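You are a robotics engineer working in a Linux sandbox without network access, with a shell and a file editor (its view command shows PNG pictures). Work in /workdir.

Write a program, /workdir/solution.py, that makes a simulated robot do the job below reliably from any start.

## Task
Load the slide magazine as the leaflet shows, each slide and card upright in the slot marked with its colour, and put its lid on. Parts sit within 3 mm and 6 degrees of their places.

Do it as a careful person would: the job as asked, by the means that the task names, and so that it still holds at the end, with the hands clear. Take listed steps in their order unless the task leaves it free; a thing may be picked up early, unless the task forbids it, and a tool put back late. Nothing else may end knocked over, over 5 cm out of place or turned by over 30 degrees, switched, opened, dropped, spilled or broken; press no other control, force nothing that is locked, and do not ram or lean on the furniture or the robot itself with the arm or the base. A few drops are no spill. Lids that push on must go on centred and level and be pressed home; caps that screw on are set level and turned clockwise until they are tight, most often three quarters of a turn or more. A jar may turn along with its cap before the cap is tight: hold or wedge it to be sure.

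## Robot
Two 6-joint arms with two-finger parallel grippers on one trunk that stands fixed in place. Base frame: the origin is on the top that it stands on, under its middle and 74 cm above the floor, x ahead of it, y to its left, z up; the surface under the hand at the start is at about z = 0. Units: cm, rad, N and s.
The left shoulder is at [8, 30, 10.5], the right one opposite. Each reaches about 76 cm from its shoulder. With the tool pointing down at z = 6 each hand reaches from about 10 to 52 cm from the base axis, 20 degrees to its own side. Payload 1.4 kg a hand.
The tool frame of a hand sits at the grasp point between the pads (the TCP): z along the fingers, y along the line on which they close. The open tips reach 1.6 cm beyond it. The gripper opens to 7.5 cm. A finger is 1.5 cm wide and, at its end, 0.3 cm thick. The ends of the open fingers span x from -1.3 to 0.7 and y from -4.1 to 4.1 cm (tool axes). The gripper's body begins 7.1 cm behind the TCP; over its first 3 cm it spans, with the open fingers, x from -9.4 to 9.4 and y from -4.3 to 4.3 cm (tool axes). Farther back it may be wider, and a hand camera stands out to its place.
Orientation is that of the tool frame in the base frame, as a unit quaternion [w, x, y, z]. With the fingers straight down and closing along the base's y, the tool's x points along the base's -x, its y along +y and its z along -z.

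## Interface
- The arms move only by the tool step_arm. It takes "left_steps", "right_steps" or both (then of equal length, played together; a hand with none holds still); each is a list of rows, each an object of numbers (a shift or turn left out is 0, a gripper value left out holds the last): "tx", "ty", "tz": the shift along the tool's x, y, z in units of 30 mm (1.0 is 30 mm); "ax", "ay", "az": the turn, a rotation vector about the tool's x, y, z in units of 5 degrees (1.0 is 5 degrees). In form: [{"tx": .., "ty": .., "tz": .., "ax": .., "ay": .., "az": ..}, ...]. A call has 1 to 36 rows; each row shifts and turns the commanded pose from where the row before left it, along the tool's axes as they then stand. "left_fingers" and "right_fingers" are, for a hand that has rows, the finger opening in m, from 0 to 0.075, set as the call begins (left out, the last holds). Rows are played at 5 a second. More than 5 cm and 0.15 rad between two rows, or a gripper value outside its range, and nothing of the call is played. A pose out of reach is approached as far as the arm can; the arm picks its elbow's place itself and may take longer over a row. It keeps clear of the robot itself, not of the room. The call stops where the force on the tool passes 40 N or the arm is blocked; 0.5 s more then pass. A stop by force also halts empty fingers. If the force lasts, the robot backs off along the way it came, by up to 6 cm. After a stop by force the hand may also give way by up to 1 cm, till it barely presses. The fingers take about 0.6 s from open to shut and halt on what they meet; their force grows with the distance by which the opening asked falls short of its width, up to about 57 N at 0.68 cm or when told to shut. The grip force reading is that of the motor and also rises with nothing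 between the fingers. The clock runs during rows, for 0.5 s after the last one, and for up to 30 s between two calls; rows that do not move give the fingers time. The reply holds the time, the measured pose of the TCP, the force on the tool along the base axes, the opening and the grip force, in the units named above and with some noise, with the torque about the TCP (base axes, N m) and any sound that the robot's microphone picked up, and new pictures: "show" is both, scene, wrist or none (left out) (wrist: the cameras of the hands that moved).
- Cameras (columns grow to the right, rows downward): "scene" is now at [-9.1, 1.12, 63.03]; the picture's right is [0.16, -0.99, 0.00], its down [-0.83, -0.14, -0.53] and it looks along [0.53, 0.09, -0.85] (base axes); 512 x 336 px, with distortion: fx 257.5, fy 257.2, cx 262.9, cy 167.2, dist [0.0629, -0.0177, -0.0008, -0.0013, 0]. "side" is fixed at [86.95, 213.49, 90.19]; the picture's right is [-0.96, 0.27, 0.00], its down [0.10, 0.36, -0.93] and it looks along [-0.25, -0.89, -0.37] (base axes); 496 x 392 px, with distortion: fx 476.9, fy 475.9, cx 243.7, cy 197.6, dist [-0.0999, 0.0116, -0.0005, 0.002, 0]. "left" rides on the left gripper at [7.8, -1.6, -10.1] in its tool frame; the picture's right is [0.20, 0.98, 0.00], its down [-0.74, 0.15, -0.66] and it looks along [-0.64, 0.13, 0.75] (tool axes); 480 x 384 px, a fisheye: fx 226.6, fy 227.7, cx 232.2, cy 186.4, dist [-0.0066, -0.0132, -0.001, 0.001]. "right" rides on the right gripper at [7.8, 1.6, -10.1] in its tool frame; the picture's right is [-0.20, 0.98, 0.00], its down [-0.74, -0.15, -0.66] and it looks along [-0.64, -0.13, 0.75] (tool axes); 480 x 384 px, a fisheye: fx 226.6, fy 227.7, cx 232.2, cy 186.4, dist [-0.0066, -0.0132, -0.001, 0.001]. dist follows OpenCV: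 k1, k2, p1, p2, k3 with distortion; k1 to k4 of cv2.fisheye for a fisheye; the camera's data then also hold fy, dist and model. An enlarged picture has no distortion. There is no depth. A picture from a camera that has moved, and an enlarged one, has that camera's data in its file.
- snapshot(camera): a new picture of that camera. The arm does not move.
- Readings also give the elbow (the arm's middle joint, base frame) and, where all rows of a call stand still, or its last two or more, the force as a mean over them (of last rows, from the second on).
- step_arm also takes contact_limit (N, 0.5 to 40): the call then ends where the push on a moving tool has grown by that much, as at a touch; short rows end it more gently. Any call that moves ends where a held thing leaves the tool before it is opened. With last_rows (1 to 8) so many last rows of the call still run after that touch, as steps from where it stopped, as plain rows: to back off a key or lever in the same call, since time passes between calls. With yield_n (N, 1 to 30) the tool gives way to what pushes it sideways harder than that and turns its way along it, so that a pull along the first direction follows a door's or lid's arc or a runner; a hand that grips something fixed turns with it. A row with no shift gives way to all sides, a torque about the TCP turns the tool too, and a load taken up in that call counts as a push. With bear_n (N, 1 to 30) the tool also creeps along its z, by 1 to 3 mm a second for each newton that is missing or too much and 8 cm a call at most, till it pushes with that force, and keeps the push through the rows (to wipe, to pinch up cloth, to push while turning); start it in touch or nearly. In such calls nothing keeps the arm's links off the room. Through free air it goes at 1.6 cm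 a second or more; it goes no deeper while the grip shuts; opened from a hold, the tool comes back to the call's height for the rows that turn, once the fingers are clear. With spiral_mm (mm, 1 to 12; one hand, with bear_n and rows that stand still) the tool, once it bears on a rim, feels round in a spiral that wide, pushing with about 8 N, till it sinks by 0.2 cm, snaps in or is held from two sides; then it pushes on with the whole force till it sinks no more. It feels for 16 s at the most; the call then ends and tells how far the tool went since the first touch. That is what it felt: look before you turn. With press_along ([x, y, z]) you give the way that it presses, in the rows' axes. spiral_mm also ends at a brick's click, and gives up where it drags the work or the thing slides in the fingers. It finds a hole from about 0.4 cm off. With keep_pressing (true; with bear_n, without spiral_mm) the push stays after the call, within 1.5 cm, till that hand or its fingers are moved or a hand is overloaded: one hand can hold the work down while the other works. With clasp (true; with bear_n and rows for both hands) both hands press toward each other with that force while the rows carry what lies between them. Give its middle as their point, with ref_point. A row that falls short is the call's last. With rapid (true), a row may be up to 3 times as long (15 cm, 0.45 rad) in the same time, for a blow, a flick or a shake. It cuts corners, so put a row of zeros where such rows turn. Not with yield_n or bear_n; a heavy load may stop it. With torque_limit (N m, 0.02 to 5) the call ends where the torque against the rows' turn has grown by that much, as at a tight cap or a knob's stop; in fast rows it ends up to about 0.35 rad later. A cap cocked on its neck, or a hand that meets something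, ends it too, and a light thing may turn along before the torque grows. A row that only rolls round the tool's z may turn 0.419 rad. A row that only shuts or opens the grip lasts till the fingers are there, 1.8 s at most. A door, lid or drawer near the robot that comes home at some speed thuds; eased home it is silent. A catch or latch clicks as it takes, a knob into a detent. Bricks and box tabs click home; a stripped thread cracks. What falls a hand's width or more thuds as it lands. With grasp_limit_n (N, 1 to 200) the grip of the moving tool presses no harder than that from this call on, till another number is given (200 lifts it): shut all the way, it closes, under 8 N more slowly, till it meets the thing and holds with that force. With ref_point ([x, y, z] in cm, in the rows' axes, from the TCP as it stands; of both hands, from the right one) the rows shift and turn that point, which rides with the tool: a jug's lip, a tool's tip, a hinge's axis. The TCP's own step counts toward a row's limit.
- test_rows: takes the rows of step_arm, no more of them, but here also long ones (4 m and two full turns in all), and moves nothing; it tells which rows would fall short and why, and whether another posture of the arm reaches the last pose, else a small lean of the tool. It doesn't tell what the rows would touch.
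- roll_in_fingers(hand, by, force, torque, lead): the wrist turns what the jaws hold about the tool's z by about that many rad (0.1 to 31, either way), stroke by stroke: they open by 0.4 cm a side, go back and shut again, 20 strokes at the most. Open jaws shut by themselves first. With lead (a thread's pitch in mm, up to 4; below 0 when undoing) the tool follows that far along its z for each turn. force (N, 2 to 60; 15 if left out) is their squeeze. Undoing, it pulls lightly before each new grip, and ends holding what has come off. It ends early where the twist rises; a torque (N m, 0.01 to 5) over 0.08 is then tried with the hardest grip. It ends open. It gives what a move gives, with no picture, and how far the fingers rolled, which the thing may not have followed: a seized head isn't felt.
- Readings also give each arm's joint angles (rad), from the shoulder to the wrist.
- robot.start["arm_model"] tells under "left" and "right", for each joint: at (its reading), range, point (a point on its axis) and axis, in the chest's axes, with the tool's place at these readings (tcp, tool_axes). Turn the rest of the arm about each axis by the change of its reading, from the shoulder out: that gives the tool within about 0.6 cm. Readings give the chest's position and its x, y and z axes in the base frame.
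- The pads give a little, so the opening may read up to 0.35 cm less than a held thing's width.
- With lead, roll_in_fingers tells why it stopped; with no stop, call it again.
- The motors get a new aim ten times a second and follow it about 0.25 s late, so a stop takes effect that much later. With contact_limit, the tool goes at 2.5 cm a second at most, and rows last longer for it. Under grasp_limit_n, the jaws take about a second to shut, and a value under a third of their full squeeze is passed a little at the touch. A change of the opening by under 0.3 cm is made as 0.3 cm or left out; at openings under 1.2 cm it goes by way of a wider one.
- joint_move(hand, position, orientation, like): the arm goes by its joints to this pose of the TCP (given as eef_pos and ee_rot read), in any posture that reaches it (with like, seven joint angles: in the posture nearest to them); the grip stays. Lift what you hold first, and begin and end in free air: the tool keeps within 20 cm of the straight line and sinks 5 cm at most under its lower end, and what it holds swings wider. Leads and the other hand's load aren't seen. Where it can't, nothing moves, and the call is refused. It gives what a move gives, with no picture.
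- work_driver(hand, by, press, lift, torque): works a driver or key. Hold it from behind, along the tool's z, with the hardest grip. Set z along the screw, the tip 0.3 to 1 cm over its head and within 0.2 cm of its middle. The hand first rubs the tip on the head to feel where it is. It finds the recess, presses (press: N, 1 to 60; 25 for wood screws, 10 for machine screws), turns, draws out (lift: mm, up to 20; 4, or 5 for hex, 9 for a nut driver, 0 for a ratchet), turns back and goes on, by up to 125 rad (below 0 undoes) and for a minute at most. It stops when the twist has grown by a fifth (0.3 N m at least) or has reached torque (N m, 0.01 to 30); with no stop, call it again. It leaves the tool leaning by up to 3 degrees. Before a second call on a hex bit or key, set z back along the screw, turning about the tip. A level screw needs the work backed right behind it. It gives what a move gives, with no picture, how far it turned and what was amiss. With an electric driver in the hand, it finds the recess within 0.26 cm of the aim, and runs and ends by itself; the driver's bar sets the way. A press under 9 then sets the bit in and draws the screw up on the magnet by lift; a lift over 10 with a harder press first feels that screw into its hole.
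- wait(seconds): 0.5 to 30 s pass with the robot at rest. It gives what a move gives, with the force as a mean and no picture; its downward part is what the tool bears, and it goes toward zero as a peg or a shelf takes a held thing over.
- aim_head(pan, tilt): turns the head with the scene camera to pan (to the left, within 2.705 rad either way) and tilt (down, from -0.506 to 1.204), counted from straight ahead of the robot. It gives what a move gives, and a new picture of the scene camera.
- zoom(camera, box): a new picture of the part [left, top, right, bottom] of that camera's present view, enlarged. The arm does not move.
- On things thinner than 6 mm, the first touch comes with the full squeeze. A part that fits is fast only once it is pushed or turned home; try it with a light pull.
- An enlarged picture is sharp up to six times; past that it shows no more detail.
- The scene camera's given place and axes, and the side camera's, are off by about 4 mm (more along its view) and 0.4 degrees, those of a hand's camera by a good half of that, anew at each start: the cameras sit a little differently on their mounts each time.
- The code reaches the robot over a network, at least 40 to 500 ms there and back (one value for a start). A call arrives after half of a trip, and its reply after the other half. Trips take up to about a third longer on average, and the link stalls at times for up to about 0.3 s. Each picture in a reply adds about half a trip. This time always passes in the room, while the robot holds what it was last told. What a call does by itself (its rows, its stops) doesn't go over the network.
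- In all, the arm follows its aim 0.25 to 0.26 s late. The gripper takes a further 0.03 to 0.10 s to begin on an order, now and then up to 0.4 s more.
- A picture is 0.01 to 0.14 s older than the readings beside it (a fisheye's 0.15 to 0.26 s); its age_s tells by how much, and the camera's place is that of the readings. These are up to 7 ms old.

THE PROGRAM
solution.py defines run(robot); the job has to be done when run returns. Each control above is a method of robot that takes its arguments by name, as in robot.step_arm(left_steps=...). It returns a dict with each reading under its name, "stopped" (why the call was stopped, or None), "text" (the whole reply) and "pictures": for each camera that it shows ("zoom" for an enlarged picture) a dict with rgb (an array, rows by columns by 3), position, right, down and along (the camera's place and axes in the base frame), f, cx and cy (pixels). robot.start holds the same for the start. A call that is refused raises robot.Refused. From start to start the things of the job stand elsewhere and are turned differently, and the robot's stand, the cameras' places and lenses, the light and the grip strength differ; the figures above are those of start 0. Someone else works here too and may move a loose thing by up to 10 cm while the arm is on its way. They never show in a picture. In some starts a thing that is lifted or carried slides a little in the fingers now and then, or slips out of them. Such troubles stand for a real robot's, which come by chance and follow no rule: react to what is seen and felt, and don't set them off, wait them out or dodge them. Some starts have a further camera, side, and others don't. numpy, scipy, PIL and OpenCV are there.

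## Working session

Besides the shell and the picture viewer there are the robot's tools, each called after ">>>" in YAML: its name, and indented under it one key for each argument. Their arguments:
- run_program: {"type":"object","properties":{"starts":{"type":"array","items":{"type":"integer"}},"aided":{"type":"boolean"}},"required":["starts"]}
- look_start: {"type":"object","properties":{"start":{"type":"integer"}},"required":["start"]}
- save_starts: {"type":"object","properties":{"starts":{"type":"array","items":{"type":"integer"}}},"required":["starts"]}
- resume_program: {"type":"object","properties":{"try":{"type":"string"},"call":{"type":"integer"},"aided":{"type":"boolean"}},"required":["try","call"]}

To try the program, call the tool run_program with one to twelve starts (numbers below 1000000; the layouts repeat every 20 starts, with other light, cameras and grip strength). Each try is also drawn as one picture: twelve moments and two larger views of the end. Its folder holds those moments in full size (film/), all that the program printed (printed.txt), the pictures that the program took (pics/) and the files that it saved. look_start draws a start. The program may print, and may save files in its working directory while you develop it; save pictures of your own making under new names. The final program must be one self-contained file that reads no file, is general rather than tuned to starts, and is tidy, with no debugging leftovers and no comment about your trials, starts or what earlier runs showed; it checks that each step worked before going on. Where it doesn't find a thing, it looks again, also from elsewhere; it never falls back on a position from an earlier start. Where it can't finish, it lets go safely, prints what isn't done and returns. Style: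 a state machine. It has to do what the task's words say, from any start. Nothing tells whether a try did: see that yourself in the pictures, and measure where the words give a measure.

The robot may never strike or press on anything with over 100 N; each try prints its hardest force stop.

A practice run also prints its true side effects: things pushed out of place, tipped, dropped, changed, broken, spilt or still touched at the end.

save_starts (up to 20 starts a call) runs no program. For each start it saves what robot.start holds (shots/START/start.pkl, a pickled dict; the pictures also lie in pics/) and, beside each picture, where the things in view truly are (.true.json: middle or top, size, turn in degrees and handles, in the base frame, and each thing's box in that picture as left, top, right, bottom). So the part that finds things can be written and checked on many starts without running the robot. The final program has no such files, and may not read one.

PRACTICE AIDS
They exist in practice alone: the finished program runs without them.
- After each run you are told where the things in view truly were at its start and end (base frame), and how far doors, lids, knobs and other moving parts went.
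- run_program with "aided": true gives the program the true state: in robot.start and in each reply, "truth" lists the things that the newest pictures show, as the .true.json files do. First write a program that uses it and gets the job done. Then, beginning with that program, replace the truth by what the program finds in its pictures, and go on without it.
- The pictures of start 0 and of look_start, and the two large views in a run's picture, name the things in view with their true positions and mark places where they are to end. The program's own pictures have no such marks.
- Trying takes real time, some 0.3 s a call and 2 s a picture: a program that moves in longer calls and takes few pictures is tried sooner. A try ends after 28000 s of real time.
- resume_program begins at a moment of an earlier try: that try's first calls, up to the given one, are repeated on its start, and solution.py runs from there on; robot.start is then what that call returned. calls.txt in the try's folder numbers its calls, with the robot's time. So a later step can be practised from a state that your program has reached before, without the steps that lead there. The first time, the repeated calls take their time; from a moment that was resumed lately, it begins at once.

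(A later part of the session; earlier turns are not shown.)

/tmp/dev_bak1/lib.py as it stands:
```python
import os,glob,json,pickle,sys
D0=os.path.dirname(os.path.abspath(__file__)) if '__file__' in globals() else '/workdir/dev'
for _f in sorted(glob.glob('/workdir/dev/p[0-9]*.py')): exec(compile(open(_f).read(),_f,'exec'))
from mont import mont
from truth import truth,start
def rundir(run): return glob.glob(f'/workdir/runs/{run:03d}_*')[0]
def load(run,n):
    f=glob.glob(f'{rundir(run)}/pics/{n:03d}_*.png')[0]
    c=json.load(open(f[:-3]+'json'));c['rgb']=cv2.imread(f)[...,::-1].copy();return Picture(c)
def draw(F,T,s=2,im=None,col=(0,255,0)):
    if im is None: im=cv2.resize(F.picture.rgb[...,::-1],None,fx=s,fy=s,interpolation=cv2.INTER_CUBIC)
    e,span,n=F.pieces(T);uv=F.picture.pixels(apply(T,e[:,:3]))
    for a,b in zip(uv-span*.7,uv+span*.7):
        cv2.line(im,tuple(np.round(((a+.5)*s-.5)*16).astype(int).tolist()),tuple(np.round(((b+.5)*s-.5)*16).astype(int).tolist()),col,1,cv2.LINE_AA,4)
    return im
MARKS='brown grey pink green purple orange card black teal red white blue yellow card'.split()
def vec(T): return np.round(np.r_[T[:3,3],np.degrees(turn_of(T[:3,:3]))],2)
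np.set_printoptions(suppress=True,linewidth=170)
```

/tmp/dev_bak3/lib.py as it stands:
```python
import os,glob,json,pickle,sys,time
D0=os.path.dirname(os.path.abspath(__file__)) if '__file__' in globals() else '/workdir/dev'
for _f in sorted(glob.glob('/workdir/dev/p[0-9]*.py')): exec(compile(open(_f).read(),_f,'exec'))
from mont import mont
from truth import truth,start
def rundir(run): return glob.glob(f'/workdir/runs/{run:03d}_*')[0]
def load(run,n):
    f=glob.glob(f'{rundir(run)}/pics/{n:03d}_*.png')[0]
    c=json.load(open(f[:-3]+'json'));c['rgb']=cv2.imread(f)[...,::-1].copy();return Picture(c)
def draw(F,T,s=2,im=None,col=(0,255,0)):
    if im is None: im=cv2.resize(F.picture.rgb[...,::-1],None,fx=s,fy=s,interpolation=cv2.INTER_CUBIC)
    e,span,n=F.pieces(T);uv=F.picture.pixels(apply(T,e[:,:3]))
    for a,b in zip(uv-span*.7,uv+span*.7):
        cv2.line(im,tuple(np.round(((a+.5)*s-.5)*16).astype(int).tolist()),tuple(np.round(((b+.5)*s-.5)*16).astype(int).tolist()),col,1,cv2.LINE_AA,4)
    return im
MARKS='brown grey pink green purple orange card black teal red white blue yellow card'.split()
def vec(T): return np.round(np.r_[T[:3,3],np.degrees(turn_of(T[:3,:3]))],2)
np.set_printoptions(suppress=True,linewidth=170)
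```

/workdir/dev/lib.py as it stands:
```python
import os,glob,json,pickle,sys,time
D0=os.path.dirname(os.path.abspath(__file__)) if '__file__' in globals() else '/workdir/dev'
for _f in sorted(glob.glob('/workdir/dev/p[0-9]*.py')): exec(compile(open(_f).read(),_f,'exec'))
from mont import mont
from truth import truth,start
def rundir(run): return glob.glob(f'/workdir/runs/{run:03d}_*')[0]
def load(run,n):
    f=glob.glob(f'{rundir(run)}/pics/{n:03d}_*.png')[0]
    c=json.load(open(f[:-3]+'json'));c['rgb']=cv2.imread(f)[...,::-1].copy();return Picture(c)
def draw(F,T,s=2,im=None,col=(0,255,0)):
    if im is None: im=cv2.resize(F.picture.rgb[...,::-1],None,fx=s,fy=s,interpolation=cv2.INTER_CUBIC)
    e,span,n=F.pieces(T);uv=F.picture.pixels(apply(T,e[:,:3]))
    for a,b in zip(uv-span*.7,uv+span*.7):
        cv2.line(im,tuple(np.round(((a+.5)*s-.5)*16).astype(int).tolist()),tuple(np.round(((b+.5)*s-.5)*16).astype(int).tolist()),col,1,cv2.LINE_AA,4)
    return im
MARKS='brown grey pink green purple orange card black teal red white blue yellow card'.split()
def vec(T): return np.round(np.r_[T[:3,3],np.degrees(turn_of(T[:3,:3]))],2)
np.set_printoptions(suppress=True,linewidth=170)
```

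>>> run_program:
  starts: [1002,1104,1208,1317,1427,1510,1615,1700]

```text
start 1002: the program ran to its end; ended at 765 s after 368 calls; force stops 0; side effects: pw index is still touched; picture: runs/024_start1002/film.png
truly, at the start (base frame, cm): slide magazine middle [23.0, 29.5, 1.9], turned -85.0 degrees; index card middle [9.4, -3.5, 3.8], turned -116.0 degrees; yellow slide middle [16.3, 11.0, 3.3], turned -116.0 degrees; blue slide middle [12.9, 3.8, 3.3], turned -116.0 degrees; white slide middle [20.5, 4.5, 4.5], turned -116.0 degrees; red slide middle [26.4, 59.6, 4.5], turned -118.0 degrees; teal slide middle [24.0, 11.7, 4.5], turned -116.0 degrees; black slide middle [19.8, 18.2, 3.3], turned -116.0 degrees; index card middle [18.7, 59.2, 3.8], turned -118.0 degrees; orange slide middle [22.4, 66.3, 3.3], turned -118.0 degrees; purple slide middle [17.1, -2.7, 4.5], turned -116.0 degrees; green slide middle [15.0, 52.1, 3.3], turned -118.0 degrees; pink slide middle [18.9, 45.5, 4.5], turned -118.0 degrees; grey slide middle [22.7, 52.6, 4.5], turned -118.0 degrees; brown slide middle [11.2, 45.0, 3.3], turned -118.0 degrees; magazine lid middle [38.9, 4.7, 3.6], turned -130.0 degrees
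truly, at the end (base frame, cm): slide magazine middle [23.0, 29.5, 1.9], turned -85.0 degrees; index card middle [25.7, 31.7, 47.0], turned -90.0 degrees; yellow slide middle [16.4, 10.9, 3.3], turned -115.0 degrees; blue slide middle [12.9, 3.7, 3.3], turned -115.0 degrees; white slide middle [20.6, 4.5, 4.5], turned -115.0 degrees; red slide middle [26.3, 59.7, 4.5], turned -118.0 degrees; teal slide middle [24.0, 11.7, 4.5], turned -115.0 degrees; black slide middle [19.8, 18.2, 3.3], turned -115.0 degrees; index card middle [18.6, 59.3, 3.8], turned -118.0 degrees; orange slide middle [19.7, 29.4, 4.0], turned 96.0 degrees; purple slide middle [25.7, 29.7, 4.1], turned -85.0 degrees; green slide middle [26.5, 29.9, 4.1], turned 95.0 degrees; pink slide middle [27.3, 30.0, 4.1], turned 95.0 degrees; grey slide middle [28.1, 29.9, 4.1], turned 95.0 degrees; brown slide middle [28.9, 30.0, 4.1], turned -85.0 degrees; magazine lid middle [38.9, 4.7, 3.6], turned -130.0 degrees
Trouble: the card stands beside its seat
Trouble: the card doesn't go in
Trouble: row 1 steps farther than a row can; nothing moved
Trouble: the op, or a key or number that it needs
Trouble: row 1 steps farther than a row can; nothing moved
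Trouble: row 1 steps farther than a row can; nothing moved
Trouble: row 1 steps farther than a row can; nothing moved
Trouble: row 1 steps farther than a row can; nothing moved
Trouble: row 1 steps farther than a row can; nothing moved
Trouble: row 1 steps farther than a row can; nothing moved
Trouble: row 1 steps farther than a row can; nothing moved
Trouble: row 1 steps farther than a row can; nothing moved
Trouble: row 1 steps farther than a row can; nothing moved
Trouble: row 1 steps farther than a row can; nothing moved
Trouble: row 1 steps farther than a row can; nothing moved
Trouble: row 1 steps farther than a row can; nothing moved
Trouble: row 1 steps farther than a row can; nothing moved
Trouble: row 1 steps farther than a row can; nothing moved
Trouble: row 1 steps farther than a row can; nothing moved
Trouble: row 1 steps farther than a row can; nothing moved
Trouble: row 1 steps farther than a row can; nothing moved
Trouble: row 1 steps farther than a row can; nothing moved
Trouble: row 1 steps farther than a row can; nothing moved
Not in place: card, black slide, teal slide, red slide, white slide, blue slide, yellow slide, card, lid

start 1104: the program ran to its end; ended at 946 s after 429 calls; force stops 0; side effects: none; picture: runs/024_start1104/film.png
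truly, at the start (base frame, cm): slide magazine middle [30.3, -26.6, 1.9], turned -37.0 degrees; index card middle [55.5, -55.8, 3.8], turned -35.0 degrees; yellow slide middle [42.4, -46.5, 3.3], turned -35.0 degrees; blue slide middle [49.0, -51.2, 3.3], turned -35.0 degrees; white slide middle [49.5, -43.5, 4.5], turned -35.0 degrees; red slide middle [13.8, 7.4, 4.5], turned -38.0 degrees; teal slide middle [43.0, -38.8, 4.5], turned -35.0 degrees; black slide middle [35.9, -41.9, 3.3], turned -35.0 degrees; index card middle [12.9, -0.3, 3.8], turned -38.0 degrees; orange slide middle [6.6, 4.6, 3.3], turned -38.0 degrees; purple slide middle [56.0, -48.1, 4.5], turned -35.0 degrees; green slide middle [19.3, -5.2, 3.3], turned -38.0 degrees; pink slide middle [26.5, -2.4, 4.5], turned -38.0 degrees; grey slide middle [20.1, 2.5, 4.5], turned -38.0 degrees; brown slide middle [25.6, -10.1, 3.3], turned -38.0 degrees; magazine lid middle [62.9, -34.3, 3.6], turned 98.0 degrees
truly, at the end (base frame, cm): slide magazine middle [30.3, -26.6, 1.9], turned -37.0 degrees; index card middle [27.6, -30.1, 4.6], turned -37.0 degrees; yellow slide middle [28.0, -29.5, 4.1], turned -37.0 degrees; blue slide middle [28.5, -28.8, 4.1], turned -37.0 degrees; white slide middle [29.0, -28.2, 4.1], turned -37.0 degrees; red slide middle [29.5, -27.6, 4.1], turned 143.0 degrees; teal slide middle [30.0, -27.0, 4.1], turned -37.0 degrees; black slide middle [30.5, -26.3, 4.1], turned -37.0 degrees; index card middle [30.9, -25.7, 4.6], turned 143.0 degrees; orange slide middle [31.4, -25.0, 4.1], turned 143.0 degrees; purple slide middle [31.9, -24.4, 4.1], turned -37.0 degrees; green slide middle [32.4, -23.8, 4.1], turned 143.0 degrees; pink slide middle [32.9, -23.1,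 4.1], turned 143.0 degrees; grey slide middle [33.4, -22.4, 4.1], turned 143.0 degrees; brown slide middle [33.9, -21.8, 4.1], turned -37.0 degrees; magazine lid middle [30.8, -26.0, 6.2], turned 143.0 degrees
The magazine is loaded and its lid is on.

start 1208: the program ran to its end; ended at 810 s after 452 calls; force stops 0; side effects: none; picture: runs/024_start1208/film.png
truly, at the start (base frame, cm): slide magazine middle [41.4, 16.8, 1.9], turned -136.0 degrees; index card middle [12.2, -6.4, 3.8], turned -126.0 degrees; yellow slide middle [21.7, 6.5, 3.3], turned -126.0 degrees; blue slide middle [17.0, 0.1, 3.3], turned -126.0 degrees; white slide middle [24.7, -0.6, 4.5], turned -126.0 degrees; red slide middle [62.1, 46.2, 4.5], turned -116.0 degrees; teal slide middle [29.4, 5.8, 4.5], turned -126.0 degrees; black slide middle [26.5, 13.0, 3.3], turned -126.0 degrees; index card middle [54.4, 45.4, 3.8], turned -116.0 degrees; orange slide middle [57.9, 52.6, 3.3], turned -116.0 degrees; purple slide middle [19.9, -7.1, 4.5], turned -126.0 degrees; green slide middle [51.0, 38.2, 3.3], turned -116.0 degrees; pink slide middle [55.2, 31.7, 4.5], turned -116.0 degrees; grey slide middle [58.6, 39.0, 4.5], turned -116.0 degrees; brown slide middle [47.5, 31.0, 3.3], turned -116.0 degrees; magazine lid middle [36.8, -15.4, 3.6], turned -155.0 degrees
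truly, at the end (base frame, cm): slide magazine middle [41.4, 16.8, 1.9], turned -136.0 degrees; index card middle [42.2, 16.0, 4.6], turned 44.0 degrees; yellow slide middle [38.9, 19.4, 4.1], turned 44.0 degrees; blue slide middle [39.5, 18.9, 4.1], turned 44.0 degrees; white slide middle [40.0, 18.3, 4.1], turned 44.0 degrees; red slide middle [40.5, 17.6, 4.1], turned -136.0 degrees; teal slide middle [41.1, 17.2, 4.1], turned 44.0 degrees; black slide middle [41.7, 16.6, 4.1], turned 44.0 degrees; index card middle [38.4, 20.0, 4.6], turned -136.0 degrees; orange slide middle [42.7, 15.4, 4.1], turned -136.0 degrees; purple slide middle [43.3, 14.9, 4.1], turned 44.0 degrees; green slide middle [43.9, 14.3, 4.1], turned -136.0 degrees; pink slide middle [44.4, 13.7, 4.1], turned -136.0 degrees; grey slide middle [44.9, 13.1, 4.1], turned -136.0 degrees; brown slide middle [45.6, 12.4, 4.1], turned -136.0 degrees; magazine lid middle [42.0, 16.3, 6.2], turned -136.0 degrees
Trouble: the left arm was stopped: stopped in row 6 (left hand): the held thing left the tool; the commanded pose is now the measured one
The magazine is loaded and its lid is on.

start 1317: the program ran to its end; ended at 1019 s after 538 calls; force stops 0; side effects: none; picture: runs/024_start1317/film.png
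truly, at the start (base frame, cm): slide magazine middle [20.0, -20.9, 1.9], turned -138.0 degrees; index card middle [61.3, -46.8, 3.8], turned -16.0 degrees; yellow slide middle [45.9, -42.4, 3.3], turned -16.0 degrees; blue slide middle [53.6, -44.6, 3.3], turned -16.0 degrees; white slide middle [51.6, -37.2, 4.5], turned -16.0 degrees; red slide middle [20.7, 3.5, 4.5], turned -31.0 degrees; teal slide middle [43.9, -35.0, 4.5], turned -16.0 degrees; black slide middle [38.3, -40.2, 3.3], turned -16.0 degrees; index card middle [20.8, -4.2, 3.8], turned -31.0 degrees; orange slide middle [13.9, -0.2, 3.3], turned -31.0 degrees; purple slide middle [59.3, -39.4, 4.5], turned -16.0 degrees; green slide middle [27.7, -8.3, 3.3], turned -31.0 degrees; pink slide middle [34.5, -4.7, 4.5], turned -31.0 degrees; grey slide middle [27.6, -0.6, 4.5], turned -31.0 degrees; brown slide middle [34.6, -12.4, 3.3], turned -31.0 degrees; magazine lid middle [74.1, -30.0, 3.6], turned 86.0 degrees
truly, at the end (base frame, cm): slide magazine middle [20.0, -20.9, 1.9], turned -138.0 degrees; index card middle [17.0, -17.6, 4.6], turned 42.0 degrees; yellow slide middle [17.5, -18.2, 4.1], turned 42.0 degrees; blue slide middle [18.1, -18.7, 4.1], turned 42.0 degrees; white slide middle [18.6, -19.4, 4.1], turned -138.0 degrees; red slide middle [19.1, -20.0, 4.1], turned 42.0 degrees; teal slide middle [19.7, -20.5, 4.1], turned 41.0 degrees; black slide middle [20.2, -21.2, 4.1], turned 42.0 degrees; index card middle [20.8, -21.7, 4.6], turned -138.0 degrees; orange slide middle [21.2, -22.4, 4.1], turned -138.0 degrees; purple slide middle [21.8, -23.0, 4.1], turned 42.0 degrees; green slide middle [22.3, -23.6, 4.1], turned 42.0 degrees; pink slide middle [22.9, -24.2,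 4.1], turned 42.0 degrees; grey slide middle [23.4, -24.7, 4.1], turned 42.0 degrees; brown slide middle [23.9, -25.3, 4.1], turned 42.0 degrees; magazine lid middle [20.5, -21.6, 6.2], turned 42.0 degrees
Trouble: the card isn't where it was
Trouble: the card isn't where it was
Trouble: the card isn't where it was
Trouble: the card isn't where it was
The magazine is loaded and its lid is on.

start 1427: the program ran to its end; ended at 799 s after 416 calls; force stops 0; side effects: none; picture: runs/024_start1427/film.png
truly, at the start (base frame, cm): slide magazine middle [37.3, -20.7, 1.9], turned -48.0 degrees; index card middle [60.5, -48.9, 3.8], turned -38.0 degrees; yellow slide middle [47.9, -39.0, 3.3], turned -38.0 degrees; blue slide middle [54.2, -44.0, 3.3], turned -38.0 degrees; white slide middle [55.2, -36.3, 4.5], turned -38.0 degrees; red slide middle [13.4, 8.1, 4.5], turned -34.0 degrees; teal slide middle [48.9, -31.4, 4.5], turned -38.0 degrees; black slide middle [41.6, -34.1, 3.3], turned -38.0 degrees; index card middle [13.1, 0.4, 3.8], turned -34.0 degrees; orange slide middle [6.4, 4.8, 3.3], turned -34.0 degrees; purple slide middle [61.4, -41.3, 4.5], turned -38.0 degrees; green slide middle [19.7, -4.1, 3.3], turned -34.0 degrees; pink slide middle [26.7, -0.9, 4.5], turned -34.0 degrees; grey slide middle [20.1, 3.6, 4.5], turned -34.0 degrees; brown slide middle [26.4, -8.6, 3.3], turned -34.0 degrees; magazine lid middle [64.6, -32.1, 3.6], turned 47.0 degrees
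truly, at the end (base frame, cm): slide magazine middle [37.3, -20.7, 1.9], turned -49.0 degrees; index card middle [34.0, -23.7, 4.6], turned -49.0 degrees; yellow slide middle [34.6, -23.1, 4.1], turned -49.0 degrees; blue slide middle [35.2, -22.6, 4.1], turned -49.0 degrees; white slide middle [35.7, -22.0, 4.1], turned -49.0 degrees; red slide middle [36.3, -21.5, 4.1], turned 131.0 degrees; teal slide middle [37.0, -21.0, 4.1], turned -49.0 degrees; black slide middle [37.6, -20.5, 4.1], turned -48.0 degrees; index card middle [38.2, -20.0, 4.6], turned 131.0 degrees; orange slide middle [38.8, -19.5, 4.1], turned 131.0 degrees; purple slide middle [39.3, -18.9, 4.1], turned -49.0 degrees; green slide middle [39.9, -18.3, 4.1], turned 132.0 degrees; pink slide middle [40.5, -17.8, 4.1], turned -48.0 degrees; grey slide middle [41.1, -17.3, 4.1], turned 132.0 degrees; brown slide middle [41.7, -16.8, 4.1], turned -49.0 degrees; magazine lid middle [37.9, -20.2, 6.2], turned 132.0 degrees
The magazine is loaded and its lid is on.

start 1510: the program ran to its end; ended at 937 s after 441 calls; force stops 0; side effects: none; picture: runs/024_start1510/film.png
truly, at the start (base frame, cm): slide magazine middle [30.7, 31.5, 1.9], turned -131.0 degrees; index card middle [11.3, -2.3, 3.8], turned -133.0 degrees; yellow slide middle [22.3, 9.3, 3.3], turned -133.0 degrees; blue slide middle [16.8, 3.5, 3.3], turned -133.0 degrees; white slide middle [24.3, 1.9, 4.5], turned -133.0 degrees; red slide middle [70.4, 37.1, 4.5], turned -122.0 degrees; teal slide middle [29.8, 7.7, 4.5], turned -133.0 degrees; black slide middle [27.8, 15.1, 3.3], turned -133.0 degrees; index card middle [62.7, 37.2, 3.8], turned -122.0 degrees; orange slide middle [67.0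, 44.0, 3.3], turned -122.0 degrees; purple slide middle [18.8, -3.9, 4.5], turned -133.0 degrees; green slide middle [58.5, 30.5, 3.3], turned -122.0 degrees; pink slide middle [61.9, 23.6, 4.5], turned -122.0 degrees; grey slide middle [66.2, 30.3, 4.5], turned -122.0 degrees; brown slide middle [54.2, 23.7, 3.3], turned -122.0 degrees; magazine lid middle [32.4, -13.6, 3.6], turned -72.0 degrees
truly, at the end (base frame, cm): slide magazine middle [30.8, 31.4, 1.9], turned -131.0 degrees; index card middle [31.6, 30.7, 4.6], turned 49.0 degrees; yellow slide middle [28.0, 33.9, 4.1], turned 49.0 degrees; blue slide middle [28.5, 33.3, 4.1], turned 49.0 degrees; white slide middle [29.2, 32.8, 4.1], turned 49.0 degrees; red slide middle [29.7, 32.2, 4.1], turned -131.0 degrees; teal slide middle [30.4, 31.8, 4.1], turned 49.0 degrees; black slide middle [31.0, 31.2, 4.1], turned -131.0 degrees; index card middle [27.4, 34.3, 4.6], turned -131.0 degrees; orange slide middle [32.2, 30.2, 4.1], turned -131.0 degrees; purple slide middle [32.8, 29.6, 4.1], turned 49.0 degrees; green slide middle [33.4, 29.1, 4.1], turned -131.0 degrees; pink slide middle [34.0, 28.6, 4.1], turned -131.0 degrees; grey slide middle [34.6, 28.1, 4.1], turned -131.0 degrees; brown slide middle [35.2, 27.5, 4.1], turned -131.0 degrees; magazine lid middle [31.4, 30.9, 6.2], turned 49.0 degrees
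The magazine is loaded and its lid is on.

start 1615: the program ran to its end; ended at 687 s after 379 calls; force stops 0; side effects: none; picture: runs/024_start1615/film.png
truly, at the start (base frame, cm): slide magazine middle [39.7, 16.4, 1.9], turned -142.0 degrees; index card middle [10.8, -9.5, 3.8], turned -123.0 degrees; yellow slide middle [19.5, 4.0, 3.3], turned -123.0 degrees; blue slide middle [15.1, -2.8, 3.3], turned -123.0 degrees; white slide middle [22.9, -3.0, 4.5], turned -123.0 degrees; red slide middle [61.9, 42.8, 4.5], turned -121.0 degrees; teal slide middle [27.2, 3.8, 4.5], turned -123.0 degrees; black slide middle [23.8, 10.7, 3.3], turned -123.0 degrees; index card middle [54.2, 42.7, 3.8], turned -121.0 degrees; orange slide middle [58.3, 49.6, 3.3], turned -121.0 degrees; purple slide middle [18.5, -9.7, 4.5], turned -123.0 degrees; green slide middle [50.0, 35.9, 3.3], turned -121.0 degrees; pink slide middle [53.6, 29.1, 4.5], turned -121.0 degrees; grey slide middle [57.8, 35.9, 4.5], turned -121.0 degrees; brown slide middle [45.9, 29.0, 3.3], turned -121.0 degrees; magazine lid middle [31.9, -12.4, 3.6], turned -150.0 degrees
truly, at the end (base frame, cm): slide magazine middle [39.7, 16.4, 1.9], turned -142.0 degrees; index card middle [40.4, 15.5, 4.6], turned 38.0 degrees; yellow slide middle [37.4, 19.3, 4.1], turned 38.0 degrees; blue slide middle [37.8, 18.6, 4.1], turned 38.0 degrees; white slide middle [38.3, 18.0, 4.1], turned 38.0 degrees; red slide middle [38.9, 17.4, 4.1], turned -142.0 degrees; teal slide middle [39.4, 16.8, 4.1], turned 38.0 degrees; black slide middle [39.8, 16.1, 4.1], turned 38.0 degrees; index card middle [36.9, 19.9, 4.6], turned -141.0 degrees; orange slide middle [40.8, 14.9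, 4.1], turned -142.0 degrees; purple slide middle [41.3, 14.2, 4.1], turned 38.0 degrees; green slide middle [41.8, 13.6, 4.1], turned -142.0 degrees; pink slide middle [42.3, 13.0, 4.1], turned -142.0 degrees; grey slide middle [42.8, 12.3, 4.1], turned -141.0 degrees; brown slide middle [43.4, 11.8, 4.1], turned -141.0 degrees; magazine lid middle [40.1, 15.9, 6.2], turned -142.0 degrees
The magazine is loaded and its lid is on.

start 1700: the program ran to its end; ended at 813 s after 428 calls; force stops 0; side effects: none; picture: runs/024_start1700/film.png
truly, at the start (base frame, cm): slide magazine middle [36.6, 18.8, 1.9], turned -133.0 degrees; index card middle [11.4, -4.8, 3.8], turned -136.0 degrees; yellow slide middle [23.0, 6.2, 3.3], turned -136.0 degrees; blue slide middle [17.2, 0.7, 3.3], turned -136.0 degrees; white slide middle [24.6, -1.3, 4.5], turned -136.0 degrees; red slide middle [65.6, 32.6, 4.5], turned -151.0 degrees; teal slide middle [30.4, 4.2, 4.5], turned -136.0 degrees; black slide middle [28.7, 11.8, 3.3], turned -136.0 degrees; index card middle [58.9, 36.5, 3.8], turned -151.0 degrees; orange slide middle [65.9, 40.3, 3.3], turned -151.0 degrees; purple slide middle [18.8, -6.8, 4.5], turned -136.0 degrees; green slide middle [51.9, 32.6, 3.3], turned -151.0 degrees; pink slide middle [51.6, 24.9, 4.5], turned -151.0 degrees; grey slide middle [58.6, 28.8, 4.5], turned -151.0 degrees; brown slide middle [44.9, 28.7, 3.3], turned -151.0 degrees; magazine lid middle [29.6, -13.2, 3.6], turned 132.0 degrees
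truly, at the end (base frame, cm): slide magazine middle [36.6, 18.7, 1.9], turned -133.0 degrees; index card middle [37.4, 17.9, 4.6], turned 47.0 degrees; yellow slide middle [33.9, 21.2, 4.1], turned 47.0 degrees; blue slide middle [34.5, 20.7, 4.1], turned 47.0 degrees; white slide middle [35.2, 20.2, 4.1], turned 47.0 degrees; red slide middle [35.8, 19.6, 4.1], turned -133.0 degrees; teal slide middle [36.3, 19.0, 4.1], turned -133.0 degrees; black slide middle [36.9, 18.4, 4.1], turned -133.0 degrees; index card middle [33.4, 21.8, 4.6], turned -133.0 degrees; orange slide middle [38.1, 17.4, 4.1], turned -133.0 degrees; purple slide middle [38.7, 16.9, 4.1], turned 47.0 degrees; green slide middle [39.2, 16.3, 4.1], turned -133.0 degrees; pink slide middle [39.8, 15.8, 4.1], turned -133.0 degrees; grey slide middle [40.4, 15.2, 4.1], turned -133.0 degrees; brown slide middle [41.0, 14.7, 4.1], turned -133.0 degrees; magazine lid middle [37.2, 18.2, 6.2], turned -133.0 degrees
The magazine is loaded and its lid is on.
```

```bash
cd /workdir/dev; python3 sm.py 24 | cut -c1-1100; L=/workdir/runs/024_start1002/log.txt; n=$(grep -n "APPROACH.*orange" $L | head -1 | cut -d: -f1); sed -n "$n,\$p" $L | grep -v -E "route" | cut -c1-165 | head -110
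```

```text
024_start1002 |24:l-bro i |51:l-gre i |78:l-pin i i |117:l-gre i i |154:l-pur i |178:l-ora i |203:l-car i {ins #188 car 0.57>0.75 [0.2, -0.6, 0.2, 1.1, -0.9, -0.1]} <228 PRINT Trouble: the card stands beside its seat> recover |235:l-car {gra #204 car 0.53>0.58 [-0.0, 0.6, 0.1, 8.9, 0.0, -0.0]} i {#217 car 0.34} {ali #218 car 0.34>0.47 [-0.0, -0.0, 0.0, 3.9, 0.0, 0.0]} i {#221 car 0.24} {ins #222 car 0.24>0.52 [0.0, 0.5, -0.3, 6.1, 0.0, 0.0]} i {#229 car 0.11} {ins #230 car 0.11>0.74 [-0.0, -1.1, -0.3, -13.4, 0.1, 0.1]} i <305 PRINT Trouble: the card doesn't go in> recover {#241 mag 0.05} {sea #242 mag 0.05>0.06 [-1.9, 1.3, 0.0, -0.0, 0.0, 1.1]} <322 REFUSED step_arm row 1 steps farther than a row can; nothing moved> <322 PRINT Trouble: row 1 steps farther than a row can; nothing moved> recover {#243 mag 0.06} {sea #244 mag 0.06>0.12 [-1.4, -0.4, 0.0, 0.0, 0.0, -2.8]} <347 REFUSED zoom the op, or a key or number that it needs> <347 PRINT Trouble: the op, or a key or number that it needs> recover <347 REFUSED step_arm row 1 steps farther than a row can; nothing moved> <347 PRINT Troubl
024_start1104 |24:r-bro i |50:r-gre i |78:r-pin {gra #57 rac low 0.44} i |102:r-gre i |128:r-pur i |151:r-ora i i |187:r-car i |214:r-bla i |237:r-tea i |262:r-red i |287:r-whi i |312:r-blu i |336:r-yel i |359:r-car i |382:r-lid {gra #352 lid 0.68>0.72 [0.0, 0.4, 0.1, 0.0, -0.1, 0.5]} i {ins #364 lid 0.61>0.38 [0.0, -0.3, -0.9, -3.1, 0.1, -0.0]} i <429 PRINT The magazine is loaded and its lid is on.> <429 END cpu 206.76502709500002>
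024_start1208 |24:l-bro |26:l-bro i |48:l-gre i |72:l-pin i |96:l-gre i i |129:l-pur i |153:l-ora i |175:l-car i |199:l-bla i |221:l-tea i |245:l-red i |270:l-whi i i i i |324:l-blu i |349:l-yel i |375:l-car {gra #356 rac low 0.26} i |398:l-lid <406 STOPPED step_arm stopped in row 6 (left hand): the held thing left the tool; the commanded> <406 PRINT Trouble: the left arm was stopped: stopped in row 6 (left hand): the held thing left> recover {#386 lid 0.22} {sea #387 lid low 0.22} |415:l-lid i <452 PRINT The magazine is loaded and its lid is on.> <452 END cpu 222.227370344>
024_start1317 |24:r-bro |26:r-bro i |48:r-gre i |73:r-pin i |96:r-gre i |118:r-pur |120:r-pur set_down i |160:r-ora i |183:r-car {#168 car 0.34} <187 PRINT Trouble: the card isn't where it was> recover |193:r-car <195 PRINT Trouble: the card isn't where it was> recover |200:r-car <204 PRINT Trouble: the card isn't where it was> recover |210:r-car {#204 car 0.26} <212 PRINT Trouble: the card isn't where it was> recover |217:r-car i |241:r-bla i |266:r-tea i |290:r-red i |313:r-whi i {ins #326 whi 0.82>0.92 [0.0, -1.2, -0.1, -24.4, -0.0, 0.0]} i {#333 whi 0.27} i i |382:r-blu set_down i |421:r-yel i |445:r-car set_down i |489:r-lid set_down |508:r-lid i <538 PRINT The magazine is loaded and its lid is on.> <538 END cpu 271.30857782000004>
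024_start1427 |23:r-bro i |48:r-gre i i i |94:r-pin i |117:r-gre i |140:r-pur i |163:r-ora {car #150 ora 0.52>0.83 [-0.1, -0.0, -0.4, -0.0, 3.5, 0.0]} i |186:r-car i |208:r-bla i |233:r-tea i |260:r-red {car #246 red 0.49>0.74 [0.0, -0.0, -0.3, 0.1, 5.1, -0.1]} i |284:r-whi i |310:r-blu i |334:r-yel i |358:r-car i |381:r-lid i <416 PRINT The magazine is loaded and its lid is on.> <416 END cpu 205.18800963400003>
024_start1510 |24:l-bro i |52:l-gre i |78:l-pin i |103:l-gre i |131:l-pur i |159:l-ora i |186:l-car i i |223:l-bla i |249:l-tea i |273:l-red i |300:l-whi i |329:l-blu i |353:l-yel i |379:l-car {gra #329 rac 0.69>0.44 [-0.2, 0.8, -0.0, -0.1, 0.0, 4.0]} i |407:l-lid {car #356 lid 0.76>0.63 [0.2, 0.0, -0.3, 0.1, 0.7, 0.0]} i {ins #370 lid 0.77>0.47 [0.1, -0.1, -0.3, 0.1, -2.2, 0.0]} <441 PRINT The magazine is loaded and its lid is on.> <441 END cpu 198.128959837>
024_start1615 |24:l-bro i |48:l-gre i |71:l-pin i |95:l-gre i |118:l-pur |120:l-pur {gra #111 pur 0.64>0.78 [-0.3, 0.0, 0.2, 0.0, 0.8, -0.1]} i |143:l-ora i |165:l-car {gra #156 rac low 0.44} {#158 car 0.25} {gra #159 car 0.25>0.75 [-0.5, 0.0, 0.5, 0.0, 1.1, -0.2]} i |188:l-bla i |210:l-tea i |233:l-red i |255:l-whi i |277:l-blu {gra #276 rac low 0.41} i |302:l-yel i |325:l-car i |347:l-lid i (END [-0.0, 0.03, -0.25, 1.51, 0.08, -0.15]) <379 PRINT The magazine is loaded and its lid is on.> <379 END cpu 202.227742483>
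024_start1700 |23:l-bro i |46:l-gre i |69:l-pin i |93:l-gre i i i |137:l-pur i |163:l-ora i |187:l-car i |213:l-bla {gra #193 rac low 0.44} i |238:l-tea i |263:l-red i |288:l-whi i |315:l-blu i |339:l-yel i |364:l-car i |392:l-lid {ali #368 lid 0.63>0.56 [-0.1, -0.0, -0.3, -0.1, -2.2, -0.1]} i {ins #378 lid low 0.38} (END [0.0, 0.02, -0.3, 0.29, -0.37, 0.18]) <428 PRINT The magazine is loaded and its lid is on.> <428 END cpu 204.430953112>
[178 367s] APPROACH left orange op=0.86 grip=[ -0.34   0.     3.13   0.   165.    -0.  ] cost=1.04 q=[ 1.43  0.19  1.85  0.88  1.42 -0.56]
[180 374s]   #141   rack     s=0.58 c=0.82 n=112 d=[ 0.21  0.01  0.01 -0.1  -0.23 -0.08] sd=[0.14 0.13 0.06] x2=3
[180 374s]   #142 W rack     s=0.57 c=0.82 n=112 d=[ 0.21  0.01  0.01 -0.09 -0.18 -0.1 ] sd=[1.21 1.21 0.06] x2=1
[180 374s]   #143   orange   s=0.71 c=0.51 n=28 d=[ 0.05  0.01  0.   -0.71 -0.02  0.02] sd=[0.25 0.08 0.05] x2=0
[181 379s] GRASP left orange op=2.46
[182 379s]   #144   rack     s=0.53 c=0.82 n=88 d=[-0.07  0.02  0.   -0.03 -0.12  0.2 ] sd=[0.11 0.1  0.05] x2=1
[182 379s]   #145 W rack     s=0.53 c=0.82 n=88 d=[-0.07  0.01  0.   -0.02 -0.12  0.24] sd=[1.2  1.2  0.05] x2=0
[182 379s]   #146   orange   s=0.66 c=0.40 n=28 d=[ 0.04  0.02  0.02 -0.12  0.01 -0.05] sd=[0.07 0.06 0.05] x2=1
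[183 383s]     nudge [-0.11  0.18  0.04 -0.07 -0.15 -0.26] -> [-0.1  -0.02  0.04 -0.4  -0.16 -0.08] [ 0  2 -2 -7  3  4] lag [  4  20   6 -11  -8  -7] [  4   5   7 -1
[186 388s]     creep [0.13 0.05 0.  ]
[186 388s]   #147   orange   s=0.66 c=0.65 n=23 d=[ 0.04  0.01  0.02 -0.07 -0.42 -0.13] sd=[0.11 0.03 0.1 ] x2=1
[186 388s]   #148 W orange   s=0.68 c=0.65 n=23 d=[-0.03  0.    0.12 -0.08 -0.8  -0.1 ] sd=[0.41 0.03 0.36] x2=0
[186 388s] CARRY left orange op=0.27 off=[ 31.97 -18.62   6.52  -0.4   -0.53 -30.76]
[188 394s]   #149   orange   s=0.74 c=0.63 n=23 d=[-0.01  0.01  0.01 -0.02 -0.07 -0.01] sd=[0.06 0.03 0.08] x2=0
[188 394s]   #150 W orange   s=0.76 c=0.63 n=23 d=[-0.06  0.    0.09 -0.01 -0.37  0.04] sd=[0.4  0.03 0.36] x2=0
[189 394s]   #151   magazine s=0.87 c=0.97 n=163 d=[ 0.02 -0.05  0.   -0.11  0.   -0.07] sd=[0.12 0.14 0.05] x2=0
[189 394s]   #152 W magazine s=0.87 c=0.97 n=163 d=[ 0.02 -0.05  0.   -0.11  0.01 -0.07] sd=[1.21 1.21 0.05] x2=0
[189 394s] ALIGN left orange op=0.27 off=[-0.1  -0.45  5.99 -0.29 -0.08 -0.08]
[191 399s]   #153   orange   s=0.74 c=0.60 n=23 d=[-0.01  0.02  0.01  0.02 -0.06  0.03] sd=[0.05 0.03 0.07] x2=0
[191 399s]   #154 W orange   s=0.78 c=0.62 n=23 d=[-0.08  0.01  0.12  0.01 -0.47  0.04] sd=[0.4  0.03 0.36] x2=0
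[192 399s]   #155   magazine s=0.88 c=0.98 n=162 d=[-0.04  0.07 -0.03  0.03 -0.12  0.23] sd=[0.1  0.11 0.04] x2=2
[192 399s]   #156 W magazine s=0.88 c=0.98 n=162 d=[-0.04  0.07 -0.03  0.03 -0.12  0.24] sd=[1.2  1.21 0.04] x2=1
[193 403s]     nudge [ 0.09  0.11 -0.03 -0.12 -0.11  0.07] -> [-0.01 -0.02 -0.02 -0.09  0.06  0.56] [ 9 -2  1  0  1 17] lag [  3 -21  14  -7  10  -2] [ 6 -6  5 -4  3
[193 403s] INSERT left orange op=0.27 off=[ 0.03  0.11  2.48  1.51 -0.19  0.56]
[194 405s]     dip 0.66 [ 0.03  0.17  2.48  1.51 -0.19  0.56] -> [ 0.12  0.01  1.92 -0.25 -0.05  0.67] [ 5 32 -1 -3  0  7] lag [ 6 -6  5 -4  3  6] [ 0 17  6 -2  3 -3
[195 408s]     nudge [ 0.03 -0.12  0.5  -0.08  0.25  0.67] -> [-0.11 -0.18 -0.06 -0.19  1.83 -0.18] [ -3  32  -1   0  -2 -14] lag [ 0 17  6 -2  3 -3] [ -5   4   7  -
[196 411s]     nudge [-0.11 -0.18  0.36 -0.19  1.83 -0.18] -> [-0.02 -0.19  0.06 -0.61  0.17 -0.54] [ -9 -28  33 -29  -8 -15] lag [ -5   4   7  -2   5 -19] [ -5 -21 
[197 411s]   #157   orange   s=0.69 c=0.57 n=15 d=[-0.    0.01  0.   -0.02 -0.02 -0.01] sd=[0.05 0.03 0.07] x2=0
[197 411s]   #158 W orange   s=0.71 c=0.57 n=15 d=[-0.02  0.    0.07 -0.02 -0.54  0.01] sd=[0.4  0.03 0.36] x2=0
[198 411s]   #159   magazine s=0.89 c=0.97 n=145 d=[ 0.04 -0.01  0.01  0.01 -0.09 -0.19] sd=[0.1  0.11 0.04] x2=0
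[198 411s]   #160 W magazine s=0.89 c=0.97 n=145 d=[ 0.04 -0.01  0.01  0.01 -0.1  -0.2 ] sd=[1.2  1.2  0.04] x2=0
[198 411s] RELEASE left orange op=0.27 off=[ 0.04  0.03  1.05 -0.22 -0.61 -0.41]
[200 416s] INSPECT left orange op=0.9 off=[0. 0. 0. 0. 0. 0.]
[202 418s]   #161   magazine s=0.87 c=0.96 n=155 d=[ 0.   -0.05  0.01 -0.06  0.03 -0.01] sd=[0.11 0.12 0.04] x2=0
[202 418s]   #162 W magazine s=0.87 c=0.96 n=155 d=[ 0.   -0.05  0.01 -0.05  0.03 -0.01] sd=[1.2  1.21 0.05] x2=0
[203 418s]   #163   orange   s=0.69 c=0.56 n=22 d=[ 0.04 -0.06 -0.    1.03  0.27  0.07] sd=[0.07 0.06 0.05] x2=2
[203 418s]   #164 W orange   s=0.64 c=0.57 n=23 d=[ 0.04 -0.04  0.03  0.06  5.04 -0.02] sd=[0.17 0.21 0.6 ] x2=1
[203 418s] CHOOSE left orange op=0.9 off=[ 0.03 -0.04 -0.    1.01  0.23  0.06] DONE
[203 418s] APPROACH left card op=0.9 grip=[  0.34   0.     3.13 178.46   0.   -23.49] cost=1.09 q=[-1.13  0.43  1.53  0.91  1.56 -0.04]
[205 427s]   #165   rack     s=0.69 c=0.70 n=117 d=[ 0.06 -0.02 -0.08 -0.15 -0.35  0.05] sd=[0.14 0.15 0.07] x2=3
[205 427s]   #166 W rack     s=0.70 c=0.71 n=118 d=[ 0.06 -0.1  -0.06 -0.22 -0.44 -0.25] sd=[1.21 1.21 0.07] x2=3
[205 427s]   #167   card     s=0.69 c=0.30 n=32 d=[-0.04 -0.    0.   -0.05 -0.02 -0.03] sd=[0.25 0.08 0.06] x2=0
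[206 431s] GRASP left card op=2.42
[207 431s]   #168   rack     s=0.66 c=0.52 n=74 d=[-0.01  0.01 -0.02 -0.14 -0.29 -0.02] sd=[0.11 0.1  0.05] x2=2
[207 431s]   #169 W rack     s=0.66 c=0.52 n=74 d=[-0.01  0.01 -0.02 -0.14 -0.29 -0.02] sd=[1.2  1.2  0.05] x2=2
[207 431s]   #170   card     s=0.60 c=0.40 n=30 d=[ 0.02 -0.01 -0.    0.08  0.05  0.02] sd=[0.07 0.06 0.05] x2=0
[208 434s]     nudge [ 0.16 -0.07  0.07  0.33 -0.04 -0.02] -> [0.04 0.04 0.04 0.52 0.36 0.1 ] [ 0  2 -2  0  9  0] lag [ -9  19  10  -6 -11   6] [-1  6  9 -4  8  4] [
[211 440s]   #171   card     s=0.79 c=0.57 n=24 d=[-0.05 -0.01  0.03 -0.06  0.2   0.09] sd=[0.11 0.03 0.1 ] x2=1
[211 440s]   #172 W card     s=0.79 c=0.56 n=24 d=[-0.02 -0.01  0.08 -0.05  0.37  0.11] sd=[0.41 0.03 0.36] x2=0
[211 440s] CARRY left card op=0.23 off=[ 37.03  -1.78   6.43  -0.34  -0.84 146.86]
[213 447s]   #173   card     s=0.71 c=0.54 n=24 d=[ 0.   -0.    0.   -0.04  0.07 -0.01] sd=[0.06 0.03 0.07] x2=0
[213 447s]   #174 W card     s=0.74 c=0.54 n=24 d=[ 0.08  0.    0.12  0.03  0.49 -0.01] sd=[0.4  0.03 0.36] x2=0
[214 447s]   #175   magazine s=0.87 c=0.98 n=154 d=[-0.02 -0.03 -0.01 -0.09 -0.   -0.04] sd=[0.12 0.14 0.05] x2=0
[214 447s]   #176 W magazine s=0.87 c=0.98 n=154 d=[-0.02 -0.03 -0.01 -0.09 -0.   -0.05] sd=[1.21 1.21 0.05] x2=0
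[214 447s] ALIGN left card op=0.23 off=[0.21 0.64 6.16 0.2  0.03 0.23]
[216 452s]   #177   card     s=0.70 c=0.55 n=24 d=[-0.   -0.    0.    0.01  0.07  0.02] sd=[0.05 0.03 0.07] x2=0
[216 452s]   #178 W card     s=0.71 c=0.55 n=24 d=[0.03 0.   0.05 0.   0.25 0.02] sd=[0.4  0.03 0.36] x2=0
[217 452s]   #179   magazine s=0.86 c=0.98 n=156 d=[-0.01  0.08 -0.   -0.   -0.12  0.2 ] sd=[0.1  0.11 0.04] x2=1
[217 452s]   #180 W magazine s=0.86 c=0.98 n=156 d=[-0.01  0.08 -0.   -0.01 -0.12  0.21] sd=[1.2  1.21 0.04] x2=0
[218 456s]     nudge [ 0.11  0.01  0.04 -0.03 -0.3  -0.14] -> [-0.09 -0.03 -0.26  0.02  0.83  0.39] [ 4 15  1 -1  2 13] lag [  1 -22  16  -5   4  -5] [-3  3  6 -3  2
[219 458s]     nudge [-0.09 -0.03 -0.26  0.02  0.83  0.39] -> [-0.01 -0.   -0.06  0.07  0.06  0.41] [ -1 -14   1  -1   1   0] lag [-3  3  6 -3  2  8] [ -1 -20   5  -
[219 458s] INSERT left card op=0.23 off=[-0.01 -0.11  2.45 -1.59  0.04  0.41]
[220 460s]     dip 0.62 [-0.02 -0.18  2.45 -1.59  0.04  0.41] -> [-0.07  0.07  1.7   1.    0.14  0.64] [-2 47 -3  0 -5  2] lag [ -1 -20   5  -2   1   4] [ 1  3  7 -2
[221 463s]     nudge [-0.06 -0.08  0.5  -0.23  0.98  0.64] -> [-0.1  -0.13  0.02 -0.45  2.1  -0.87] [ -4  28   0  -1  -3 -28] lag [ 1  3  7 -2  6  2] [ -3   4   7  -
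[222 463s]   #181   card     s=0.60 c=0.49 n=17 d=[ 0.   -0.    0.   -0.    0.02 -0.  ] sd=[0.05 0.03 0.07] x2=0
[222 463s]   #182 W card     s=0.63 c=0.49 n=16 d=[ 0.03  0.    0.05 -0.03  0.24  0.01] sd=[0.4  0.03 0.36] x2=0
[223 463s]   #183   magazine s=0.88 c=0.96 n=148 d=[ 0.02 -0.07  0.01 -0.12 -0.1  -0.14] sd=[0.1  0.11 0.04] x2=1
[223 463s]   #184 W magazine s=0.88 c=0.96 n=148 d=[ 0.03 -0.07  0.02 -0.11 -0.1  -0.15] sd=[1.2  1.2  0.04] x2=1
[223 463s] RELEASE left card op=0.23 off=[-0.02 -0.09  1.24  2.11  0.24 -0.84]
[225 469s] INSPECT left card op=0.86 off=[0. 0. 0. 0. 0. 0.]
[227 471s]   #185   magazine s=0.89 c=0.96 n=146 d=[ 0.03  0.04  0.01 -0.03  0.02 -0.03] sd=[0.11 0.12 0.05] x2=0
[227 471s]   #186 W magazine s=0.89 c=0.95 n=146 d=[ 0.03  0.04  0.01 -0.04  0.03 -0.03] sd=[1.2  1.21 0.05] x2=0
[228 471s]   #187   card     s=0.57 c=0.50 n=30 d=[ 0.02  0.03 -0.02 -0.59 -0.07  0.11] sd=[0.07 0.06 0.05] x2=1
[228 471s]   #188 W card     s=0.75 c=0.68 n=30 d=[ 0.17 -0.57  0.2   1.14 -0.95 -0.05] sd=[0.17 0.21 0.6 ] x2=9
[228 471s] PRINT Trouble: the card stands beside its seat
[228 471s] RECOVER left card op=0.86 off=[ 0.16 -0.57  0.2   0.99 -0.92 -0.03]
[229 478s] SEARCH left card op=0.86 off=[ 0.16 -0.57  0.2   0.99 -0.92 -0.03]
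[230 478s]   #189   magazine s=0.85 c=0.87 n=194 d=[ 0.1  -1.    0.6  -0.25  0.38 -0.71] sd=[0.75 0.73 0.71] x2=4
[230 478s]   #190 W magazine s=0.85 c=0.88 n=194 d=[ 0.09 -0.98  0.58 -0.13  0.44 -0.74] sd=[1.41 1.4  0.71] x2=2
[231 478s]   #191   rack     s=0.83 c=0.94 n=301 d=[-0.52  0.41 -0.35  0.08  0.11  0.16] sd=[0.16 0.2  0.16] x2=13
[231 478s]   #192 W rack     s=0.83 c=0.94 n=301 d=[-0.52  0.41 -0.35  0.07  0.15  0.15] sd=[1.21 1.22 0.16] x2=5
[233 484s]   #193   rack     s=0.51 c=0.59 n=296 d=[-0.16 -0.76 -0.01 -0.07  0.21 -0.25] sd=[0.26 0.16 0.12] x2=26
[233 484s]   #194 W rack     s=0.52 c=0.58 n=298 d=[-0.09 -0.8   0.07 -0.04  0.18 -0.48] sd=[1.23 1.21 0.12] x2=1
[235 488s]   #195   lid      s=0.73 c=0.97 n=135 d=[ 0.11 -0.84  0.07 -0.2   0.05 -0.17] sd=[1.21 1.2  0.08] x2=2
[235 488s]   #196 W lid      s=0.73 c=0.97 n=135 d=[ 0.11 -0.84  0.07 -0.21  0.05 -0.17] sd=[1.7  1.7  0.08] x2=2
[235 488s] CHOOSE left card op=0.86 off=[ 0.18 -0.58  0.19  0.97 -0.7  -0.01]
[235 488s] APPROACH left card op=0.86 grip=[  0.     0.47   3.05 116.4  116.4  -20.53] cost=7.08 q=[ 0.04 -0.46  2.38  0.89  1.62  0.11] off=[ 0.18 -0.58  0.19  0.97
[237 494s]   #197   magazine s=0.81 c=0.94 n=174 d=[-0.27 -0.   -0.02 -0.27  0.08  0.17] sd=[0.13 0.15 0.05] x2=6
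[237 494s]   #198 W magazine s=0.81 c=0.94 n=174 d=[-0.27 -0.   -0.02 -0.29  0.02  0.16] sd=[1.21 1.21 0.05] x2=1
[237 494s]   #199   card     s=0.61 c=0.51 n=28 d=[-0.11 -0.03 -0.08 -0.25  0.39 -0.14] sd=[0.1  0.07 0.09] x2=1
[238 498s] GRASP left card op=6.98 off=[ 0.08 -0.61  0.11  0.73 -0.34 -0.15]
[239 498s]   #200   magazine s=0.73 c=0.84 n=128 d=[-0.1  -0.01  0.01 -0.21 -0.08  0.03] sd=[0.1  0.11 0.04] x2=2
[239 498s]   #201 W magazine s=0.73 c=0.84 n=128 d=[-0.1  -0.01  0.01 -0.22 -0.08  0.02] sd=[1.2  1.2  0.04] x2=1
[239 498s]   #202   card     s=0.67 c=0.58 n=27 d=[-0.11 -0.04 -0.04 -0.09  0.11 -0.13] sd=[0.06 0.06 0.06] x2=5
[242 506s]   #203   card     s=0.53 c=0.44 n=31 d=[-0.04 -0.04  0.03  0.01 -0.01  0.03] sd=[0.03 0.11 0.1 ] x2=2
[242 506s]   #204 W card     s=0.58 c=0.55 n=32 d=[-0.    0.58  0.14  8.94  0.02 -0.01] sd=[0.03 0.41 0.36] x2=4
[242 506s] CARRY left card op=4.99 off=[ 0.03 -0.11  6.61  9.85 -0.56 -0.29]
[244 509s]   #205   card     s=0.47 c=0.52 n=32 d=[-0.   -0.01 -0.01  0.22  0.    0.03] sd=[0.03 0.06 0.04] x2=0
[244 509s]   #206 W card     s=0.51 c=0.52 n=31 d=[-0.   -0.03 -0.02  1.03  0.06  0.05] sd=[0.03 0.4  0.35] x2=0
[245 509s]   #207   magazine s=0.80 c=0.98 n=181 d=[ 0.02 -0.08 -0.06 -0.26 -0.15 -0.06] sd=[0.12 0.14 0.07] x2=2
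[245 509s]   #208 W magazine s=0.80 c=0.98 n=181 d=[ 0.02 -0.08 -0.06 -0.25 -0.16 -0.06] sd=[1.21 1.21 0.07] x2=2
[245 509s] ALIGN left card op=4.99 off=[0.05 0.68 6.71 0.12 0.12 0.06]
[247 513s]   #209   card     s=0.47 c=0.49 n=32 d=[-0.   -0.01 -0.01  0.13  0.05  0.04] sd=[0.03 0.04 0.04] x2=0
[247 513s]   #210 W card     s=0.49 c=0.49 n=31 d=[-0.   -0.02 -0.02  0.66  0.08  0.04] sd=[0.03 0.4  0.35] x2=0
[248 513s]   #211   magazine s=0.75 c=0.95 n=183 d=[-0.01  0.02 -0.01 -0.13 -0.06 -0.18] sd=[0.1  0.11 0.05] x2=1
[248 513s]   #212 W magazine s=0.75 c=0.95 n=183 d=[-0.01  0.02 -0.01 -0.13 -0.07 -0.18] sd=[1.2  1.21 0.05] x2=0
[249 517s]     nudge [-0.57  0.04  0.5   0.24  0.79  0.22] -> [-0.56  0.08  0.48  0.32  0.84  0.25] [-1  2  0 -1  1 -1] lag [ -5  -9  35 -53 -16 -10] [ -1  -9  41 -5
[250 518s]     nudge [-0.56  0.08  0.48  0.32  0.84  0.25] -> [-0.57  0.08  0.47  0.32  0.83  0.25] [ 0 -1  1  0  0  0] lag [ -1  -9  41 -57  -6  -3] [ -1  -7  39 -5
[251 520s]     nudge [-0.57  0.08  0.47  0.32  0.83  0.25] -> [-0.81  0.13 -0.14  0.55  3.13  0.42] [ 1 41 -3  3  4  3] lag [ -1  -7  39 -56  -5  15] [ -2   5  10 -4
[252 522s]     nudge [-0.81  0.13 -0.14  0.55  3.13  0.42] -> [-0.57  0.02  0.48  0.48  0.89 -0.14] [  8 -39   2  -2  -2  -5] lag [ -2   5  10 -43  -9  19] [  8 -12 
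```

```bash
cd /workdir/dev; python3 fv.py 24:1002 4 0.82 163 163r 181 181r 187 188 188r 199r 202 203 204 204r
```

```text
(no output)
```

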